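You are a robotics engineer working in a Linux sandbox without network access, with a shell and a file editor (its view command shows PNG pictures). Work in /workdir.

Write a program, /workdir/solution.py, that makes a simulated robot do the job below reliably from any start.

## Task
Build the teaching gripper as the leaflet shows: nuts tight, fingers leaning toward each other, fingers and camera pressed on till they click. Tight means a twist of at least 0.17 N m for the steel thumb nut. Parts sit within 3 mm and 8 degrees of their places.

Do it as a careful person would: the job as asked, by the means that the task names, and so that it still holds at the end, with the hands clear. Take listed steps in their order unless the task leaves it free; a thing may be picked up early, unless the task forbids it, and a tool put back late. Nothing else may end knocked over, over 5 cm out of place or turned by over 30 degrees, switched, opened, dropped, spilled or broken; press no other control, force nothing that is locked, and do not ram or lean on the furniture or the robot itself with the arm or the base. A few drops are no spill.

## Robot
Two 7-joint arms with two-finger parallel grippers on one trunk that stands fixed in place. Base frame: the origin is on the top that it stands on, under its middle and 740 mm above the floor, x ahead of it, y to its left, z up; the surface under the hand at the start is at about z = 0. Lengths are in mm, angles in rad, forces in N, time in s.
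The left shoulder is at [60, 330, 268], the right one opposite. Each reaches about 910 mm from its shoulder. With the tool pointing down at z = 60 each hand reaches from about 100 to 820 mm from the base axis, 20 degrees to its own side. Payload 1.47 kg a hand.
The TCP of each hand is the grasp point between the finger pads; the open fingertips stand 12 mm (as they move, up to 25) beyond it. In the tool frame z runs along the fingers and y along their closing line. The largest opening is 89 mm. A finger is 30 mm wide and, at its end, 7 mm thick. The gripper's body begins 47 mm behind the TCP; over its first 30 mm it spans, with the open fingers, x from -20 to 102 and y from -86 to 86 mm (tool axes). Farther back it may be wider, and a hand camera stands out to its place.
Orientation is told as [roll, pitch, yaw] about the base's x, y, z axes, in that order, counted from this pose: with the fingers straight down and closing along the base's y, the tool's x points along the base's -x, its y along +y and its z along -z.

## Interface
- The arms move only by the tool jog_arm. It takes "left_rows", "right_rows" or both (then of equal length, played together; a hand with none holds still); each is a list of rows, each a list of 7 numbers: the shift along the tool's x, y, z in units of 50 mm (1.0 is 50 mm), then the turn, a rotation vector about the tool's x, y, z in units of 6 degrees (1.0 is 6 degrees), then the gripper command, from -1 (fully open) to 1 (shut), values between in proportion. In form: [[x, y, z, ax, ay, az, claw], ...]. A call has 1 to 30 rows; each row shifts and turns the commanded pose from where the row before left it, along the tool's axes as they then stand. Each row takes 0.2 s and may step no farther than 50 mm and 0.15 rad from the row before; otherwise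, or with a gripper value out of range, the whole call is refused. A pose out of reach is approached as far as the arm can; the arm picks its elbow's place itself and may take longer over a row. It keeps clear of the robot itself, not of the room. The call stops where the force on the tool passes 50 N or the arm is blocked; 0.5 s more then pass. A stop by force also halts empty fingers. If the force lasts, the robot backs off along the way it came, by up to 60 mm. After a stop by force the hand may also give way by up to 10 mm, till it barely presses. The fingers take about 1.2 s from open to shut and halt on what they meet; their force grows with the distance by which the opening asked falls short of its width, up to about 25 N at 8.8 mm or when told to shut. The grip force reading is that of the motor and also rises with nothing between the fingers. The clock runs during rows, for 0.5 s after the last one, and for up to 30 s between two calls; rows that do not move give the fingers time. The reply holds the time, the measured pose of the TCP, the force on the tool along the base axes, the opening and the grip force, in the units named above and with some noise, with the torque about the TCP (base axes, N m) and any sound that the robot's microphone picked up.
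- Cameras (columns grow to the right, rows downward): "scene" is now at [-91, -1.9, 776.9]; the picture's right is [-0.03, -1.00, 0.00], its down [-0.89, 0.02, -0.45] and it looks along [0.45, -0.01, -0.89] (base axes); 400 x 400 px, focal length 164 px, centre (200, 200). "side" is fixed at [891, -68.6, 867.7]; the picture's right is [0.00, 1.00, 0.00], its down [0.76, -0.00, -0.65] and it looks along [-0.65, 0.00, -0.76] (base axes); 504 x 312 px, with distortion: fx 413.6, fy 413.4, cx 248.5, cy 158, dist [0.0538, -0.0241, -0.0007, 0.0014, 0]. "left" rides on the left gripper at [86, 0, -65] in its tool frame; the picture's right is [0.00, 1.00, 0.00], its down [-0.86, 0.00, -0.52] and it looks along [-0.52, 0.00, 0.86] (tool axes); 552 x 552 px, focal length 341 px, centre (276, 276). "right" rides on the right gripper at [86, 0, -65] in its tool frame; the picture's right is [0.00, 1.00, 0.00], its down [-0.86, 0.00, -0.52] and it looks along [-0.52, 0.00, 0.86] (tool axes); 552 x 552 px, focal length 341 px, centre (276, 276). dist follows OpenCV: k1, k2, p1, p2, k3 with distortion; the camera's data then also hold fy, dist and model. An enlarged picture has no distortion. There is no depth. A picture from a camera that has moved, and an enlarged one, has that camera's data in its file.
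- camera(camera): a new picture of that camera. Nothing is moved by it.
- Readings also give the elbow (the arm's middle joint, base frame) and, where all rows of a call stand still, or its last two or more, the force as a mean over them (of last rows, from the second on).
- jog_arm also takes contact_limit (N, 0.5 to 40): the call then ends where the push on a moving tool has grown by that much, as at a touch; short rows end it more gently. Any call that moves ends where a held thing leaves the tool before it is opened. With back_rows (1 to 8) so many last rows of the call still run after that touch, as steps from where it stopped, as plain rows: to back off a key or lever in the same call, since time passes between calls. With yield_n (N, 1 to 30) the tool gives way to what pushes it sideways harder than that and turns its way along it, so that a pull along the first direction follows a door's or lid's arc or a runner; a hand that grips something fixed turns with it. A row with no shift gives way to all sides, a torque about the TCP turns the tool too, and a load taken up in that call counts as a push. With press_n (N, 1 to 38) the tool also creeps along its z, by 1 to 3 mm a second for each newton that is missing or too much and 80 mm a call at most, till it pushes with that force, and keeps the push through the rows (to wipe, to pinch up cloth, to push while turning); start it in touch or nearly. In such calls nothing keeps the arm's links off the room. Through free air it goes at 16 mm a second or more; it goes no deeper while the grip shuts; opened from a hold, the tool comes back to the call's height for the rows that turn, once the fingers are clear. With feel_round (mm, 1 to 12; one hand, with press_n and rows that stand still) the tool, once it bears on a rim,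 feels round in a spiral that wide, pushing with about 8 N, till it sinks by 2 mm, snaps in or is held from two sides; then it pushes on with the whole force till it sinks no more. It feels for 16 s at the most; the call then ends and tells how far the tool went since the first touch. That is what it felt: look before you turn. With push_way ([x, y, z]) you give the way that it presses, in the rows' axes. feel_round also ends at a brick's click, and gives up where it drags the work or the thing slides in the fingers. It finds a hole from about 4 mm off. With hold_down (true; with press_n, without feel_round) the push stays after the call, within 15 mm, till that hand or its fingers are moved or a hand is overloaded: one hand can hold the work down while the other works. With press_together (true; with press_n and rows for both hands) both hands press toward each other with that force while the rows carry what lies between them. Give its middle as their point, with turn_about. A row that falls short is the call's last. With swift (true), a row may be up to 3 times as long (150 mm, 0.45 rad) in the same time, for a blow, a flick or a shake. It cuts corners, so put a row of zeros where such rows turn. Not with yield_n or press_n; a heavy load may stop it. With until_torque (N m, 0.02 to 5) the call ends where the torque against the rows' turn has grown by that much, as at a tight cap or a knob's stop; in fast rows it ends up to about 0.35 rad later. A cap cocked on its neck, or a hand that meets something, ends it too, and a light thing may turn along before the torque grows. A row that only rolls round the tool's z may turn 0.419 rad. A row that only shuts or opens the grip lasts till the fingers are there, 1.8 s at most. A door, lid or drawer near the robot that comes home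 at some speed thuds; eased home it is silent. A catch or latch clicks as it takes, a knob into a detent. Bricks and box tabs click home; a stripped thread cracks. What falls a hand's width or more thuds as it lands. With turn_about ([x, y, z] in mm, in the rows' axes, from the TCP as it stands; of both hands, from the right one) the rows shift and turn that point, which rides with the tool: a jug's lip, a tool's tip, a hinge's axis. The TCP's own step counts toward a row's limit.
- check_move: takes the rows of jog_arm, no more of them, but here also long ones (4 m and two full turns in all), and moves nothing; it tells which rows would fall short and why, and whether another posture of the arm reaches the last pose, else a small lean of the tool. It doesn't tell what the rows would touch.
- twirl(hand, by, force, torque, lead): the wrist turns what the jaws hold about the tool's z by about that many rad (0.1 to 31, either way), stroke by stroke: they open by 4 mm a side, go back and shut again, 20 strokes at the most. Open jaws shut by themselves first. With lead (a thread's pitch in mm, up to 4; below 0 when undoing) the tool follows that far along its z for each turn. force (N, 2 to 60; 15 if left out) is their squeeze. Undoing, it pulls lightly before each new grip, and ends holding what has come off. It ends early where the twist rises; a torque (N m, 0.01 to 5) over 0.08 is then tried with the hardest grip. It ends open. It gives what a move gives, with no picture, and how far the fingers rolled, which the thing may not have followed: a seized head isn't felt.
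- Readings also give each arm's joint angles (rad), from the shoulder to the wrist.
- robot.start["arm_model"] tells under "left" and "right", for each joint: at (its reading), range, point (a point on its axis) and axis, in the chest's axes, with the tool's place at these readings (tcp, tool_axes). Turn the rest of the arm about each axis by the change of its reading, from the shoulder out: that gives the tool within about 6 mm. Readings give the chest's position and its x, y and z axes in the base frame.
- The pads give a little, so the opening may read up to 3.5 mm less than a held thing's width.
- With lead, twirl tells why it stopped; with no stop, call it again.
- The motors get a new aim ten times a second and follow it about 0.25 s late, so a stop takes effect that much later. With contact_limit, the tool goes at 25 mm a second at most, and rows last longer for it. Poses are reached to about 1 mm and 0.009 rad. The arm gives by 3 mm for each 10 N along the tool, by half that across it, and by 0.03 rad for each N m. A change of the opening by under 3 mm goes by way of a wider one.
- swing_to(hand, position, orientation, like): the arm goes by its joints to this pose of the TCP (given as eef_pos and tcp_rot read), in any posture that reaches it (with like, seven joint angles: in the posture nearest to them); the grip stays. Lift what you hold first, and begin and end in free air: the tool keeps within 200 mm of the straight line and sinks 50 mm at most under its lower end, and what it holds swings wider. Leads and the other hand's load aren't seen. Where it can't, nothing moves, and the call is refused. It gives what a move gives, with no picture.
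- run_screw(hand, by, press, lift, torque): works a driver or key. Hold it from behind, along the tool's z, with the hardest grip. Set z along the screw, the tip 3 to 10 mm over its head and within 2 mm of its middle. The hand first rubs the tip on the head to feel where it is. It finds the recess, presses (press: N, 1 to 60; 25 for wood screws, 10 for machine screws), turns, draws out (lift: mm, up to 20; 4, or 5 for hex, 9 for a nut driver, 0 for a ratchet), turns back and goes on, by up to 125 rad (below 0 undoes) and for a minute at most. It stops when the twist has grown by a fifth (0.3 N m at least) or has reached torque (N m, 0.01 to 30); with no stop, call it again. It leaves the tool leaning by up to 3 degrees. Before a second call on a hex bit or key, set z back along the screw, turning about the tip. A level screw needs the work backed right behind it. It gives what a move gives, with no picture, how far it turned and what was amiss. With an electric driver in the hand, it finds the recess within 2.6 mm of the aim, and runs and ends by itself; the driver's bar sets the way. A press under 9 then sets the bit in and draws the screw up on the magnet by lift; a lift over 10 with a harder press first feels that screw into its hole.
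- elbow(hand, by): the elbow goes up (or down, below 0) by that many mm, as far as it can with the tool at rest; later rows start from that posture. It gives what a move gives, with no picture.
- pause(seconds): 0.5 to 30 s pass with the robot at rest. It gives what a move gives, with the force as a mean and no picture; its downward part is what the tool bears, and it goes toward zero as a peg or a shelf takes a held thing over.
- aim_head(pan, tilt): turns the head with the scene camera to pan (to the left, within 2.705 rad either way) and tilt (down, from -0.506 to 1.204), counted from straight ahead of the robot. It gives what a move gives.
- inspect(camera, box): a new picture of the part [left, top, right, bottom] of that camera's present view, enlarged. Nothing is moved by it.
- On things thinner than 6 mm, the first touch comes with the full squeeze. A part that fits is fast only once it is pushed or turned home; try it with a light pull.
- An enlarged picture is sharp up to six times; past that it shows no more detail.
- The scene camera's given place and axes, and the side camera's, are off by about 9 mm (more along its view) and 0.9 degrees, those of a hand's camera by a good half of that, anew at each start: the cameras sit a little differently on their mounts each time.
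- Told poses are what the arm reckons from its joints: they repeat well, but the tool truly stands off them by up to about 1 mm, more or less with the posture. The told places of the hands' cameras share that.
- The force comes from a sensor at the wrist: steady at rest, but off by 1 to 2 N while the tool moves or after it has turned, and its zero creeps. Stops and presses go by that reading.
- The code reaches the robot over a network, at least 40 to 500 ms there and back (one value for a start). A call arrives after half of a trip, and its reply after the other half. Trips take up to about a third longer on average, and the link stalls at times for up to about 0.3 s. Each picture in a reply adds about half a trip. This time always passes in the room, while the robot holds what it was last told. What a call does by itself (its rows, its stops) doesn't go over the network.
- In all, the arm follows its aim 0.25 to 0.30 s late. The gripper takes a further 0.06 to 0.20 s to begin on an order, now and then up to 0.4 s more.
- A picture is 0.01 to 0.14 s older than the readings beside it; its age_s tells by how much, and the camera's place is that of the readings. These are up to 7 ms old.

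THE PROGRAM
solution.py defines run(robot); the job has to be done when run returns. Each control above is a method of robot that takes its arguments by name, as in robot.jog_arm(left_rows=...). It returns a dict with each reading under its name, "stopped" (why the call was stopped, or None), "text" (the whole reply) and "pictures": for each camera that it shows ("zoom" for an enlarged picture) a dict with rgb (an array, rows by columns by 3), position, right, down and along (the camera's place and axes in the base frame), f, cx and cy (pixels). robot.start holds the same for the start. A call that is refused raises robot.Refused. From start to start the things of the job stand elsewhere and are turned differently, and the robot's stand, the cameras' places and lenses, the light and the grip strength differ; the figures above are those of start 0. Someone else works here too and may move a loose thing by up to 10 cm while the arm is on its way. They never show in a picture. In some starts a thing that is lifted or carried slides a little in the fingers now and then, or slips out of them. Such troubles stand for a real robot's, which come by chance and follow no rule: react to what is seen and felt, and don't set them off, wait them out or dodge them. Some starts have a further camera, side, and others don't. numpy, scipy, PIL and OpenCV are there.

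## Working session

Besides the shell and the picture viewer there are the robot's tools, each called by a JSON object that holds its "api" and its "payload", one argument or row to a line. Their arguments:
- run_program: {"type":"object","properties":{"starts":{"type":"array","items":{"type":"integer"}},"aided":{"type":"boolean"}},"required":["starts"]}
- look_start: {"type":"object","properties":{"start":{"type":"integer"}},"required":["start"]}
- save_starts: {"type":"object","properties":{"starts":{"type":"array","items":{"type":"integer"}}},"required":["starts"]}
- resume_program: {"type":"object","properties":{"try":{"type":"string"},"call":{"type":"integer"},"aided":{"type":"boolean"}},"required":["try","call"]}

Start 0 reads:
time: 0.0
left_eef_pos: [364.8, 141.7, 331.4]
left_tcp_rot: [0.002, 0.0, -0.003]
left_wrist_force: [0.0, 0.0, 0.0]
left_moment: [0.0, 0.0, 0.0]
left_opening: 88.8
left_grasp_force: 0.1
left_joint angles: [1.072, -0.452, -0.407, 2.138, -0.178, 1.428, -2.417]
left_elbow: [38.1, 414.0, 552.9]
right_eef_pos: [355.4, -164.3, 349.0]
right_tcp_rot: [0.0, 0.0, 0.0]
right_wrist_force: [0.0, 0.0, 0.0]
right_moment: [0.0, 0.0, 0.0]
right_opening: 88.8
right_grasp_force: 0.0
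right_joint angles: [1.105, -0.534, -0.436, 2.135, -0.218, 1.501, -2.403]
right_elbow: [30.9, -437.1, 544.0]
chest position: [0.1, -0.1, 267.9]
chest axes: [[1.0, 0.0, 0.0], [0.0, 1.0, 0.0], [0.0, 0.0, 1.0]]
head pan, tilt: [-0.028, 1.098]
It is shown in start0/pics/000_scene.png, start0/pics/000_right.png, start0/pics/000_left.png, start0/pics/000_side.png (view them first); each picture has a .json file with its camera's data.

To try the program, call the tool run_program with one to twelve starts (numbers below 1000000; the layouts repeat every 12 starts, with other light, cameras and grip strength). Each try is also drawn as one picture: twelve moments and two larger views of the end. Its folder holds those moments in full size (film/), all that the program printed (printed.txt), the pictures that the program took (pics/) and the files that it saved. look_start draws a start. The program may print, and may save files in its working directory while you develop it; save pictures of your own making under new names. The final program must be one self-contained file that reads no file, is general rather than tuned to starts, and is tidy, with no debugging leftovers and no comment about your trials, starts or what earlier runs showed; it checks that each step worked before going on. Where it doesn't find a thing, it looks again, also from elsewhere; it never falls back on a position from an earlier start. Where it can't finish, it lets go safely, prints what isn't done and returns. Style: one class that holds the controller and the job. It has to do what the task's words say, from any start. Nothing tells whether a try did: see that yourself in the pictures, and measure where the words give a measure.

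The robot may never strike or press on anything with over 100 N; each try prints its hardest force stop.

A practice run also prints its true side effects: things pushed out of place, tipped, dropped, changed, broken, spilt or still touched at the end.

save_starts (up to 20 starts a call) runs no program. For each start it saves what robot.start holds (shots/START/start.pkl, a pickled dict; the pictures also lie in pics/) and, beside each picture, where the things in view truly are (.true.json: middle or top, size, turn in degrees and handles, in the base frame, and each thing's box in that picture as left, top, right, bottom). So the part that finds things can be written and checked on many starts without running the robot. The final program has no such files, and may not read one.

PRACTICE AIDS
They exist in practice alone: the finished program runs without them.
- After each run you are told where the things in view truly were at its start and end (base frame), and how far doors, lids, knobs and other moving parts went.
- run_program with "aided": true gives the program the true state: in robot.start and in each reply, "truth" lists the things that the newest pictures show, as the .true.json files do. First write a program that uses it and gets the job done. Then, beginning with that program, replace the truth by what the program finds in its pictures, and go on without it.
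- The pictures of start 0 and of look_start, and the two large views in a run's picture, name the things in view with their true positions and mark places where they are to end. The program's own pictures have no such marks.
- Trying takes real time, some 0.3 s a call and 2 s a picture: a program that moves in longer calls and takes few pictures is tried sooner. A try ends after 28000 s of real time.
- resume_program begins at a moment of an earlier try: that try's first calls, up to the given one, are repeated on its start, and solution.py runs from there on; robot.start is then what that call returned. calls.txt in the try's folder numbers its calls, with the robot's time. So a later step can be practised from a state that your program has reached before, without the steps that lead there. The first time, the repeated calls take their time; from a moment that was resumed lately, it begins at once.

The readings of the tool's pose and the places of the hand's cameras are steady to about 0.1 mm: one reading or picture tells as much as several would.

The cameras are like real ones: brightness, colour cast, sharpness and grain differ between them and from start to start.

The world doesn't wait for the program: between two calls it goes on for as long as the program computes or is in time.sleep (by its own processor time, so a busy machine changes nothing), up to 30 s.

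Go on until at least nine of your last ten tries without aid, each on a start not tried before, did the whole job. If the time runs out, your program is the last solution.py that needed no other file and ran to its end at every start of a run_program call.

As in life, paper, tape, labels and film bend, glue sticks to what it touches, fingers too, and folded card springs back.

```bash
cd /workdir && ls -laR . | head -50 && for f in start0/pics/*.json; do echo $f; cat $f; echo; done; nproc; free -g; python3 -V
```

```text
.:
total 16
drwxr-xr-x  4 agent agent 4096 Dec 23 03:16 .
drwxr-xr-x 22 root  root  4096 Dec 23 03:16 ..
drwxr-xr-x  2 agent agent 4096 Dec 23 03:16 pics
drwxr-xr-x  3 agent agent 4096 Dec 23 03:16 start0

./pics:
total 8
drwxr-xr-x 2 agent agent 4096 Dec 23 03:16 .
drwxr-xr-x 4 agent agent 4096 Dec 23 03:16 ..

./start0:
total 12
drwxr-xr-x 3 agent agent 4096 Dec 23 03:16 .
drwxr-xr-x 4 agent agent 4096 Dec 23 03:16 ..
drwxr-xr-x 2 agent agent 4096 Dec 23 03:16 pics

./start0/pics:
total 1428
drwxr-xr-x 2 agent agent   4096 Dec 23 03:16 .
drwxr-xr-x 3 agent agent   4096 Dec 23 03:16 ..
-rw-r--r-- 1 agent agent    192 Jan  1  1970 000_left.json
-rw-r--r-- 1 agent agent 427293 Jan  1  1970 000_left.png
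-rw-r--r-- 1 agent agent    191 Jan  1  1970 000_right.json
-rw-r--r-- 1 agent agent 482485 Jan  1  1970 000_right.png
-rw-r--r-- 1 agent agent    195 Jan  1  1970 000_scene.json
-rw-r--r-- 1 agent agent 263138 Jan  1  1970 000_scene.png
-rw-r--r-- 1 agent agent    270 Jan  1  1970 000_side.json
-rw-r--r-- 1 agent agent 255711 Jan  1  1970 000_side.png
start0/pics/000_left.json
{"position": [277.8, 143.0, 396.7], "right": [0.0038, 1.0, 0.0045], "down": [0.8549, -0.0056, 0.5188], "along": [0.5188, 0.0019, -0.8549], "f": 340.8, "cx": 276.0, "cy": 276.0, "age_s": 0.097}
start0/pics/000_right.json
{"position": [269.0, -164.9, 412.7], "right": [-0.0, 1.0, 0.0017], "down": [0.8551, -0.0009, 0.5184], "along": [0.5185, 0.0014, -0.8551], "f": 340.8, "cx": 276.0, "cy": 276.0, "age_s": 0.074}
start0/pics/000_scene.json
{"position": [-91.0, -1.9, 776.9], "right": [-0.0279, -0.9996, 0.0], "down": [-0.8902, 0.0249, -0.4548], "along": [0.4546, -0.0127, -0.8906], "f": 164.4, "cx": 200.0, "cy": 200.0, "age_s": 0.083}
start0/pics/000_side.json
{"position": [891.0, -68.6, 867.7], "right": [0.0002, 1.0, 0.0], "down": [0.7635, -0.0002, -0.6458], "along": [-0.6458, 0.0002, -0.7635], "f": 413.6, "cx": 248.5, "cy": 158.0, "fy": 413.4, "dist": [0.0538, -0.0241, -0.0007, 0.0014, 0], "model": "radial", "age_s": 0.095}
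2
               total        used        free      shared  buff/cache   available
Mem:               3           0           3           0           0           3
Swap:              0           0           0
Python 3.13.15
```

View /workdir/start0/pics/000_scene.png

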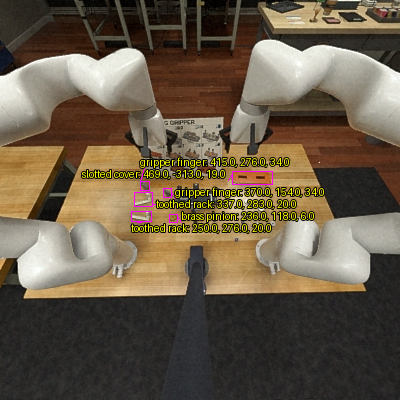

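View /workdir/start0/pics/000_right.png

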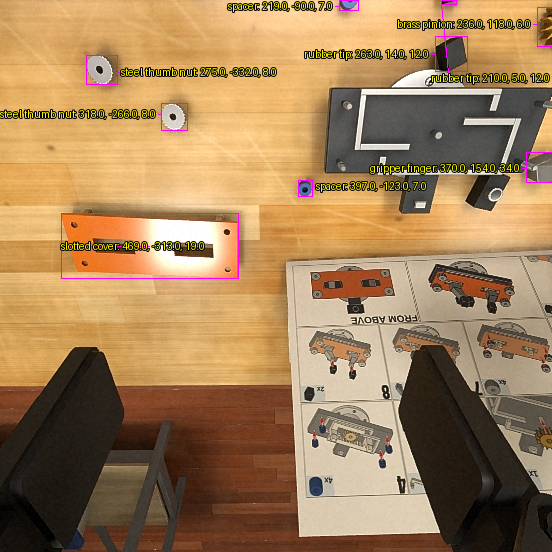

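View /workdir/start0/pics/000_left.png

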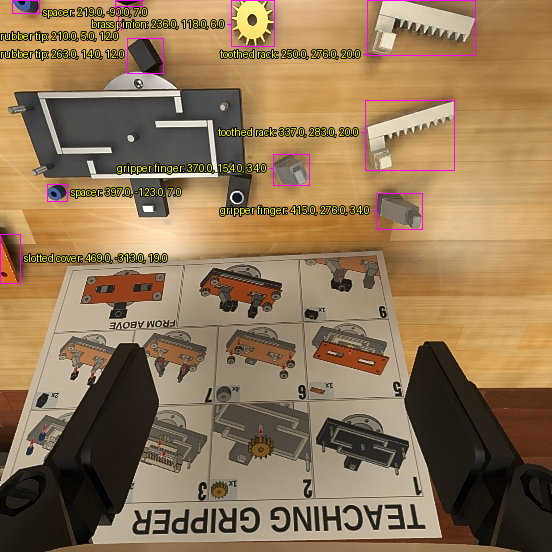

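View /workdir/start0/pics/000_side.png

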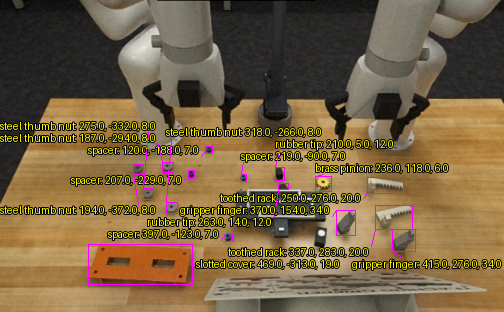

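{"api": "save_starts", "payload": {
  "starts": [0,1,2,3,4,5,6,7,8,9,10,11]
}}

```text
shots/0: start.pkl, pics/000_scene.true.json, pics/000_right.true.json, pics/000_left.true.json, pics/000_side.true.json
shots/1: start.pkl, pics/000_scene.true.json, pics/000_right.true.json, pics/000_left.true.json, pics/000_side.true.json
shots/2: start.pkl, pics/000_scene.true.json, pics/000_right.true.json, pics/000_left.true.json, pics/000_side.true.json
shots/3: start.pkl, pics/000_scene.true.json, pics/000_right.true.json, pics/000_left.true.json, pics/000_side.true.json
shots/4: start.pkl, pics/000_scene.true.json, pics/000_right.true.json, pics/000_left.true.json, pics/000_side.true.json
shots/5: start.pkl, pics/000_scene.true.json, pics/000_right.true.json, pics/000_left.true.json, pics/000_side.true.json
shots/6: start.pkl, pics/000_scene.true.json, pics/000_right.true.json, pics/000_left.true.json, pics/000_side.true.json
shots/7: start.pkl, pics/000_scene.true.json, pics/000_right.true.json, pics/000_left.true.json, pics/000_side.true.json
shots/8: start.pkl, pics/000_scene.true.json, pics/000_right.true.json, pics/000_left.true.json, pics/000_side.true.json
shots/9: start.pkl, pics/000_scene.true.json, pics/000_right.true.json, pics/000_left.true.json, pics/000_side.true.json
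shots/10: start.pkl, pics/000_scene.true.json, pics/000_right.true.json, pics/000_left.true.json, pics/000_side.true.json
shots/11: start.pkl, pics/000_scene.true.json, pics/000_right.true.json, pics/000_left.true.json, pics/000_side.true.json
```

```bash
cd /workdir && ls -R shots/0; for f in shots/0/pics/*.true.json; do echo $f; cat $f; echo; done; python3 -c "
import pickle
d=pickle.load(open('shots/0/start.pkl','rb'))
for k,v in d.items():
    if k!='pictures': print(k, v)
for k,v in d['pictures'].items():
    print(k,{a:(b if a!='rgb' else b.shape) for a,b in v.items()})
"; pip list 2>/dev/null
```

```text
shots/0:
pics
start.pkl

shots/0/pics:
000_left.json
000_left.png
000_left.true.json
000_right.json
000_right.png
000_right.true.json
000_scene.json
000_scene.png
000_scene.true.json
000_side.json
000_side.png
000_side.true.json
shots/0/pics/000_left.true.json
{"time_s": 0.0, "things": [{"name": "brass pinion", "centre": [236.0, 118.0, 6.0], "size": [39.0, 40.0, 12.0], "yaw": -108.0, "tilt": 0, "foot_top_z": [0.0, 12.0], "box": [231, 0, 274, 46]}, {"name": "toothed rack", "centre": [250.0, 276.0, 20.0], "size": [88.0, 42.0, 40.0], "yaw": -101.0, "tilt": 0, "foot_top_z": [0.0, 40.0], "box": [367, 0, 475, 55]}, {"name": "toothed rack", "centre": [337.0, 283.0, 20.0], "size": [88.0, 42.0, 40.0], "yaw": -75.0, "tilt": 0, "foot_top_z": [0.0, 40.0], "box": [365, 100, 454, 170]}, {"name": "spacer", "centre": [219.0, -90.0, 7.0], "size": [16.0, 16.0, 13.0], "yaw": -117.0, "tilt": 0, "foot_top_z": [0.0, 13.0], "box": [12, 0, 39, 13]}, {"name": "spacer", "centre": [120.0, -188.0, 7.0], "size": [16.0, 16.0, 13.0], "yaw": -117.0, "tilt": 0, "foot_top_z": [0.0, 13.0]}, {"name": "spacer", "centre": [397.0, -123.0, 7.0], "size": [16.0, 16.0, 13.0], "yaw": -89.0, "tilt": 0, "foot_top_z":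 [0.0, 13.0], "box": [47, 184, 67, 201]}, {"name": "spacer", "centre": [207.0, -229.0, 7.0], "size": [16.0, 16.0, 13.0], "yaw": -99.0, "tilt": 0, "foot_top_z": [0.0, 13.0]}, {"name": "slotted cover", "centre": [469.0, -313.0, 19.0], "size": [212.0, 80.0, 5.0], "yaw": -93.0, "tilt": 0, "foot_top_z": [16.0, 21.0], "box": [0, 234, 20, 283]}, {"name": "rubber tip", "centre": [263.0, 14.0, 12.0], "size": [17.0, 23.0, 24.0], "yaw": -63.0, "tilt": 0, "foot_top_z": [0.0, 24.0], "box": [127, 38, 163, 73]}, {"name": "rubber tip", "centre": [210.0, 5.0, 12.0], "size": [17.0, 23.0, 24.0], "yaw": -77.0, "tilt": 0, "foot_top_z": [0.0, 24.0], "box": [115, 0, 142, 6]}, {"name": "steel thumb nut", "centre": [187.0, -294.0, 8.0], "size": [24.0, 24.0, 16.0], "yaw": -122.0, "tilt": 0, "foot_top_z": [0.0, 16.0]}, {"name": "steel thumb nut", "centre": [194.0, -372.0, 8.0], "size": [24.0, 24.0, 16.0], "yaw": -90.0, "tilt": 0, "foot_top_z": [0.0, 16.0]}, {"name": "steel thumb nut", "centre": [318.0, -266.0, 8.0], "size": [24.0, 24.0, 16.0], "yaw": -79.0, "tilt": 0, "foot_top_z": [0.0, 16.0]}, {"name": "steel thumb nut", "centre": [275.0, -332.0, 8.0], "size": [24.0, 24.0, 16.0], "yaw": -117.0, "tilt": 0, "foot_top_z": [0.0, 16.0]}, {"name": "gripper finger", "centre": [370.0, 154.0, 34.0], "size": [32.0, 22.0, 68.0], "yaw": -64.0, "tilt": 0, "foot_top_z": [0.0, 68.0], "box": [273, 154, 309, 185]}, {"name": "gripper finger", "centre": [415.0, 276.0, 34.0], "size": [32.0, 22.0, 68.0], "yaw": -88.0, "tilt": 0, "foot_top_z": [0.0, 68.0], "box": [376, 193, 422, 229]}]}
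shots/0/pics/000_right.true.json
{"time_s": 0.0, "things": [{"name": "brass pinion", "centre": [236.0, 118.0, 6.0], "size": [39.0, 40.0, 12.0], "yaw": -108.0, "tilt": 0, "foot_top_z": [0.0, 12.0], "box": [537, 7, 552, 46]}, {"name": "toothed rack", "centre": [250.0, 276.0, 20.0], "size": [88.0, 42.0, 40.0], "yaw": -101.0, "tilt": 0, "foot_top_z": [0.0, 40.0]}, {"name": "toothed rack", "centre": [337.0, 283.0, 20.0], "size": [88.0, 42.0, 40.0], "yaw": -75.0, "tilt": 0, "foot_top_z": [0.0, 40.0]}, {"name": "spacer", "centre": [219.0, -90.0, 7.0], "size": [16.0, 16.0, 13.0], "yaw": -117.0, "tilt": 0, "foot_top_z": [0.0, 13.0], "box": [339, 0, 358, 10]}, {"name": "spacer", "centre": [120.0, -188.0, 7.0], "size": [16.0, 16.0, 13.0], "yaw": -117.0, "tilt": 0, "foot_top_z": [0.0, 13.0]}, {"name": "spacer", "centre": [397.0, -123.0, 7.0], "size": [16.0, 16.0, 13.0], "yaw": -89.0, "tilt": 0, "foot_top_z": [0.0, 13.0], "box": [298, 180, 312, 196]}, {"name": "spacer", "centre": [207.0, -229.0, 7.0], "size": [16.0, 16.0, 13.0], "yaw": -99.0, "tilt": 0, "foot_top_z": [0.0, 13.0]}, {"name": "slotted cover", "centre": [469.0, -313.0, 19.0], "size": [212.0, 80.0, 5.0], "yaw": -93.0, "tilt": 0, "foot_top_z": [16.0, 21.0], "box": [61, 213, 238, 278]}, {"name": "rubber tip", "centre": [263.0, 14.0, 12.0], "size": [17.0, 23.0, 24.0], "yaw": -63.0, "tilt": 0, "foot_top_z": [0.0, 24.0], "box": [435, 36, 467, 71]}, {"name": "rubber tip", "centre": [210.0, 5.0, 12.0], "size": [17.0, 23.0, 24.0], "yaw": -77.0, "tilt": 0, "foot_top_z": [0.0, 24.0], "box": [441, 0, 456, 4]}, {"name": "steel thumb nut", "centre": [187.0, -294.0, 8.0], "size": [24.0, 24.0, 16.0], "yaw": -122.0, "tilt": 0, "foot_top_z": [0.0, 16.0]}, {"name": "steel thumb nut", "centre": [194.0, -372.0, 8.0], "size": [24.0, 24.0, 16.0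], "yaw": -90.0, "tilt": 0, "foot_top_z": [0.0, 16.0]}, {"name": "steel thumb nut", "centre": [318.0, -266.0, 8.0], "size": [24.0, 24.0, 16.0], "yaw": -79.0, "tilt": 0, "foot_top_z": [0.0, 16.0], "box": [161, 103, 187, 130]}, {"name": "steel thumb nut", "centre": [275.0, -332.0, 8.0], "size": [24.0, 24.0, 16.0], "yaw": -117.0, "tilt": 0, "foot_top_z": [0.0, 16.0], "box": [86, 55, 117, 84]}, {"name": "gripper finger", "centre": [370.0, 154.0, 34.0], "size": [32.0, 22.0, 68.0], "yaw": -64.0, "tilt": 0, "foot_top_z": [0.0, 68.0], "box": [526, 152, 552, 182]}, {"name": "gripper finger", "centre": [415.0, 276.0, 34.0], "size": [32.0, 22.0, 68.0], "yaw": -88.0, "tilt": 0, "foot_top_z": [0.0, 68.0]}]}
shots/0/pics/000_scene.true.json
{"time_s": 0.0, "things": [{"name": "brass pinion", "centre": [236.0, 118.0, 6.0], "size": [39.0, 40.0, 12.0], "yaw": -108.0, "tilt": 0, "foot_top_z": [0.0, 12.0], "box": [169, 214, 177, 222]}, {"name": "toothed rack", "centre": [250.0, 276.0, 20.0], "size": [88.0, 42.0, 40.0], "yaw": -101.0, "tilt": 0, "foot_top_z": [0.0, 40.0], "box": [131, 211, 151, 221]}, {"name": "toothed rack", "centre": [337.0, 283.0, 20.0], "size": [88.0, 42.0, 40.0], "yaw": -75.0, "tilt": 0, "foot_top_z": [0.0, 40.0], "box": [134, 192, 152, 206]}, {"name": "spacer", "centre": [219.0, -90.0, 7.0], "size": [16.0, 16.0, 13.0], "yaw": -117.0, "tilt": 0, "foot_top_z": [0.0, 13.0]}, {"name": "spacer", "centre": [120.0, -188.0, 7.0], "size": [16.0, 16.0, 13.0], "yaw": -117.0, "tilt": 0, "foot_top_z": [0.0, 13.0]}, {"name": "spacer", "centre": [397.0, -123.0, 7.0], "size": [16.0, 16.0, 13.0], "yaw": -89.0, "tilt": 0, "foot_top_z": [0.0, 13.0]}, {"name": "spacer", "centre": [207.0, -229.0, 7.0], "size": [16.0, 16.0, 13.0], "yaw": -99.0, "tilt": 0, "foot_top_z": [0.0, 13.0]}, {"name":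 "slotted cover", "centre": [469.0, -313.0, 19.0], "size": [212.0, 80.0, 5.0], "yaw": -93.0, "tilt": 0, "foot_top_z": [16.0, 21.0], "box": [232, 171, 272, 184]}, {"name": "rubber tip", "centre": [263.0, 14.0, 12.0], "size": [17.0, 23.0, 24.0], "yaw": -63.0, "tilt": 0, "foot_top_z": [0.0, 24.0]}, {"name": "rubber tip", "centre": [210.0, 5.0, 12.0], "size": [17.0, 23.0, 24.0], "yaw": -77.0, "tilt": 0, "foot_top_z": [0.0, 24.0]}, {"name": "steel thumb nut", "centre": [187.0, -294.0, 8.0], "size": [24.0, 24.0, 16.0], "yaw": -122.0, "tilt": 0, "foot_top_z": [0.0, 16.0]}, {"name": "steel thumb nut", "centre": [194.0, -372.0, 8.0], "size": [24.0, 24.0, 16.0], "yaw": -90.0, "tilt": 0, "foot_top_z": [0.0, 16.0]}, {"name": "steel thumb nut", "centre": [318.0, -266.0, 8.0], "size": [24.0, 24.0, 16.0], "yaw": -79.0, "tilt": 0, "foot_top_z": [0.0, 16.0]}, {"name": "steel thumb nut", "centre": [275.0, -332.0, 8.0], "size": [24.0, 24.0, 16.0], "yaw": -117.0, "tilt": 0, "foot_top_z": [0.0, 16.0]}, {"name": "gripper finger", "centre": [370.0, 154.0, 34.0], "size": [32.0, 22.0, 68.0], "yaw": -64.0, "tilt": 0, "foot_top_z": [0.0, 68.0], "box": [163, 188, 171, 197]}, {"name": "gripper finger", "centre": [415.0, 276.0, 34.0], "size": [32.0, 22.0, 68.0], "yaw": -88.0, "tilt": 0, "foot_top_z": [0.0, 68.0], "box": [140, 181, 149, 190]}]}
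shots/0/pics/000_side.true.json
{"time_s": 0.0, "things": [{"name": "brass pinion", "centre": [236.0, 118.0, 6.0], "size": [39.0, 40.0, 12.0], "yaw": -108.0, "tilt": 0, "foot_top_z": [0.0, 12.0], "box": [315, 176, 331, 191]}, {"name": "toothed rack", "centre": [250.0, 276.0, 20.0], "size": [88.0, 42.0, 40.0], "yaw": -101.0, "tilt": 0, "foot_top_z": [0.0, 40.0], "box": [367, 177, 403, 193]}, {"name": "toothed rack", "centre": [337.0, 283.0, 20.0], "size": [88.0, 42.0, 40.0], "yaw": -75.0, "tilt": 0, "foot_top_z": [0.0, 40.0], "box": [375, 205, 412, 229]}, {"name": "spacer", "centre": [219.0, -90.0, 7.0], "size": [16.0, 16.0, 13.0], "yaw": -117.0, "tilt": 0, "foot_top_z": [0.0, 13.0], "box": [241, 174, 246, 181]}, {"name": "spacer", "centre": [120.0, -188.0, 7.0], "size": [16.0, 16.0, 13.0], "yaw": -117.0, "tilt": 0, "foot_top_z": [0.0, 13.0], "box": [205, 146, 212, 153]}, {"name": "spacer", "centre": [397.0, -123.0, 7.0], "size": [16.0, 16.0, 13.0], "yaw": -89.0, "tilt": 0, "foot_top_z": [0.0, 13.0], "box": [225, 233, 232, 241]}, {"name": "spacer", "centre": [207.0, -229.0, 7.0], "size": [16.0, 16.0, 13.0], "yaw": -99.0, "tilt": 0, "foot_top_z": [0.0, 13.0], "box": [188, 170, 194, 178]}, {"name": "slotted cover", "centre": [469.0, -313.0, 19.0], "size": [212.0, 80.0, 5.0], "yaw": -93.0, "tilt": 0, "foot_top_z": [16.0, 21.0], "box": [88, 244, 192, 284]}, {"name": "rubber tip", "centre": [263.0, 14.0, 12.0], "size": [17.0, 23.0, 24.0], "yaw": -63.0, "tilt": 0, "foot_top_z": [0.0, 24.0], "box": [278, 183, 288, 189]}, {"name": "rubber tip", "centre": [210.0, 5.0, 12.0], "size": [17.0, 23.0, 24.0], "yaw": -77.0, "tilt": 0, "foot_top_z": [0.0, 24.0], "box": [275, 167, 284, 180]}, {"name": "steel thumb nut", "centre": [187.0, -294.0, 8.0], "size": [24.0, 24.0, 16.0], "yaw": -122.0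, "tilt": 0, "foot_top_z": [0.0, 16.0], "box": [162, 162, 173, 172]}, {"name": "steel thumb nut", "centre": [194.0, -372.0, 8.0], "size": [24.0, 24.0, 16.0], "yaw": -90.0, "tilt": 0, "foot_top_z": [0.0, 16.0], "box": [133, 164, 143, 174]}, {"name": "steel thumb nut", "centre": [318.0, -266.0, 8.0], "size": [24.0, 24.0, 16.0], "yaw": -79.0, "tilt": 0, "foot_top_z": [0.0, 16.0], "box": [166, 202, 177, 213]}, {"name": "steel thumb nut", "centre": [275.0, -332.0, 8.0], "size": [24.0, 24.0, 16.0], "yaw": -117.0, "tilt": 0, "foot_top_z": [0.0, 16.0], "box": [143, 188, 153, 199]}, {"name": "gripper finger", "centre": [370.0, 154.0, 34.0], "size": [32.0, 22.0, 68.0], "yaw": -64.0, "tilt": 0, "foot_top_z": [0.0, 68.0], "box": [336, 210, 355, 235]}, {"name": "gripper finger", "centre": [415.0, 276.0, 34.0], "size": [32.0, 22.0, 68.0], "yaw": -88.0, "tilt": 0, "foot_top_z": [0.0, 68.0], "box": [392, 229, 415, 251]}]}
stopped None
text time: 0.0
left_eef_pos: [364.8, 141.7, 331.4]
left_tcp_rot: [0.002, 0.0, -0.003]
left_wrist_force: [0.0, 0.0, 0.0]
left_moment: [0.0, 0.0, 0.0]
left_opening: 88.8
left_grasp_force: 0.1
left_joint angles: [1.072, -0.452, -0.407, 2.138, -0.178, 1.428, -2.417]
left_elbow: [38.1, 414.0, 552.9]
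right_eef_pos: [355.4, -164.3, 349.0]
right_tcp_rot: [0.0, 0.0, 0.0]
right_wrist_force: [0.0, 0.0, 0.0]
right_moment: [0.0, 0.0, 0.0]
right_opening: 88.8
right_grasp_force: 0.0
right_joint angles: [1.105, -0.534, -0.436, 2.135, -0.218, 1.501, -2.403]
right_elbow: [30.9, -437.1, 544.0]
chest position: [0.1, -0.1, 267.9]
chest axes: [[1.0, 0.0, 0.0], [0.0, 1.0, 0.0], [0.0, 0.0, 1.0]]
head pan, tilt: [-0.028, 1.098]
time 0.0
left_eef_pos [364.8, 141.7, 331.4]
left_tcp_rot [0.002, 0.0, -0.003]
left_wrist_force [0.0, 0.0, 0.0]
left_moment [0.0, 0.0, 0.0]
left_opening 88.8
left_grasp_force 0.1
left_joint angles [1.072, -0.452, -0.407, 2.138, -0.178, 1.428, -2.417]
left_elbow [38.1, 414.0, 552.9]
right_eef_pos [355.4, -164.3, 349.0]
right_tcp_rot [0.0, 0.0, 0.0]
right_wrist_force [0.0, 0.0, 0.0]
right_moment [0.0, 0.0, 0.0]
right_opening 88.8
right_grasp_force 0.0
right_joint angles [1.105, -0.534, -0.436, 2.135, -0.218, 1.501, -2.403]
right_elbow [30.9, -437.1, 544.0]
chest position [0.1, -0.1, 267.9]
chest axes [[1.0, 0.0, 0.0], [0.0, 1.0, 0.0], [0.0, 0.0, 1.0]]
head pan, tilt [-0.028, 1.098]
arm_model {'left': {'at': [1.07146, -0.45221, -0.40631, 2.13838, -0.1775, 1.42698, -2.41746], 'range': [[-3.05433, 3.05433], [-2.02458, 2.05949], [-3.05433, 3.05433], [-0.05236, 3.15905], [-3.05433, 3.05433], [-1.65806, 3.10669], [-3.05433, 3.05433]], 'point': [[60.0, 330.0, 0.0], [60.0, 330.0, 0.0], [-1.3, 442.4, 263.6], [37.7, 414.3, 284.7], [307.9, 191.5, 310.5], [307.9, 191.5, 310.5], [364.6, 141.2, 213.4]], 'axis': [[0.0, 0.0, -1.0], [0.8779, 0.4788, 0.0], [0.2092, -0.3837, -0.8995], [0.6363, 0.7519, -0.1727], [-0.7386, 0.6583, 0.145], [0.6656, 0.7463, 0.002], [-0.0001, -0.0026, 1.0]], 'slides': [False, False, False, False, False, False, False], 'tcp': [364.7, 141.6, 63.6], 'tool_axes':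 [[-1.0, 0.0041, -0.0001], [0.0041, 1.0, 0.0026], [0.0001, 0.0026, -1.0]]}, 'right': {'at': [1.10462, -0.53372, -0.43651, 2.13489, -0.21764, 1.50011, -2.40332], 'range': [[-3.05433, 3.05433], [-2.02458, 2.05949], [-3.05433, 3.05433], [-0.05236, 3.15905], [-3.05433, 3.05433], [-1.65806, 3.10669], [-3.05433, 3.05433]], 'point': [[60.0, -330.0, 0.0], [60.0, -330.0, 0.0], [-7.0, -463.2, 252.3], [31.2, -436.6, 276.5], [299.1, -215.4, 327.8], [299.1, -215.4, 327.8], [355.3, -164.2, 230.8]], 'axis': [[0.0, 0.0, 1.0], [-0.8933, 0.4494, 0.0], [-0.2286, -0.4545, 0.8609], [-0.6459, 0.7325, 0.2151], [0.7377, 0.6714, -0.0707], [-0.6731, 0.7396, -0.0002], [0.0, -0.0002, -1.0]], 'slides': [False, False, False, False, False, False, False], 'tcp': [355.3, -164.3, 81.0], 'tool_axes': [[-1.0, -0.0001, 0.0], [-0.0001, 1.0, -0.0002], [0.0, -0.0002, -1.0]]}}
scene {'position': array([-91. ,  -1.9, 776.9]), 'right': array([-0.0279, -0.9996,  0.    ]), 'down': array([-0.8902,  0.0249, -0.4548]), 'along': array([ 0.4546, -0.0127, -0.8906]), 'f': 164.4, 'cx': 200.0, 'cy': 200.0, 'age_s': 0.083, 'rgb': (400, 400, 3)}
right {'position': array([ 269. , -164.9,  412.7]), 'right': array([-0.    ,  1.    ,  0.0017]), 'down': array([ 0.8551, -0.0009,  0.5184]), 'along': array([ 0.5185,  0.0014, -0.8551]), 'f': 340.8, 'cx': 276.0, 'cy': 276.0, 'age_s': 0.074, 'rgb': (552, 552, 3)}
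left {'position': array([277.8, 143. , 396.7]), 'right': array([0.0038, 1.    , 0.0045]), 'down': array([ 0.8549, -0.0056,  0.5188]), 'along': array([ 0.5188,  0.0019, -0.8549]), 'f': 340.8, 'cx': 276.0, 'cy': 276.0, 'age_s': 0.097, 'rgb': (552, 552, 3)}
side {'position': array([891. , -68.6, 867.7]), 'right': array([2.e-04, 1.e+00, 0.e+00]), 'down': array([ 7.635e-01, -2.000e-04, -6.458e-01]), 'along': array([-6.458e-01,  2.000e-04, -7.635e-01]), 'f': 413.6, 'cx': 248.5, 'cy': 158.0, 'fy': 413.4, 'dist': array([ 0.0538, -0.0241, -0.0007,  0.0014,  0.    ]), 'model': 'radial', 'age_s': 0.095, 'rgb': (312, 504, 3)}
```

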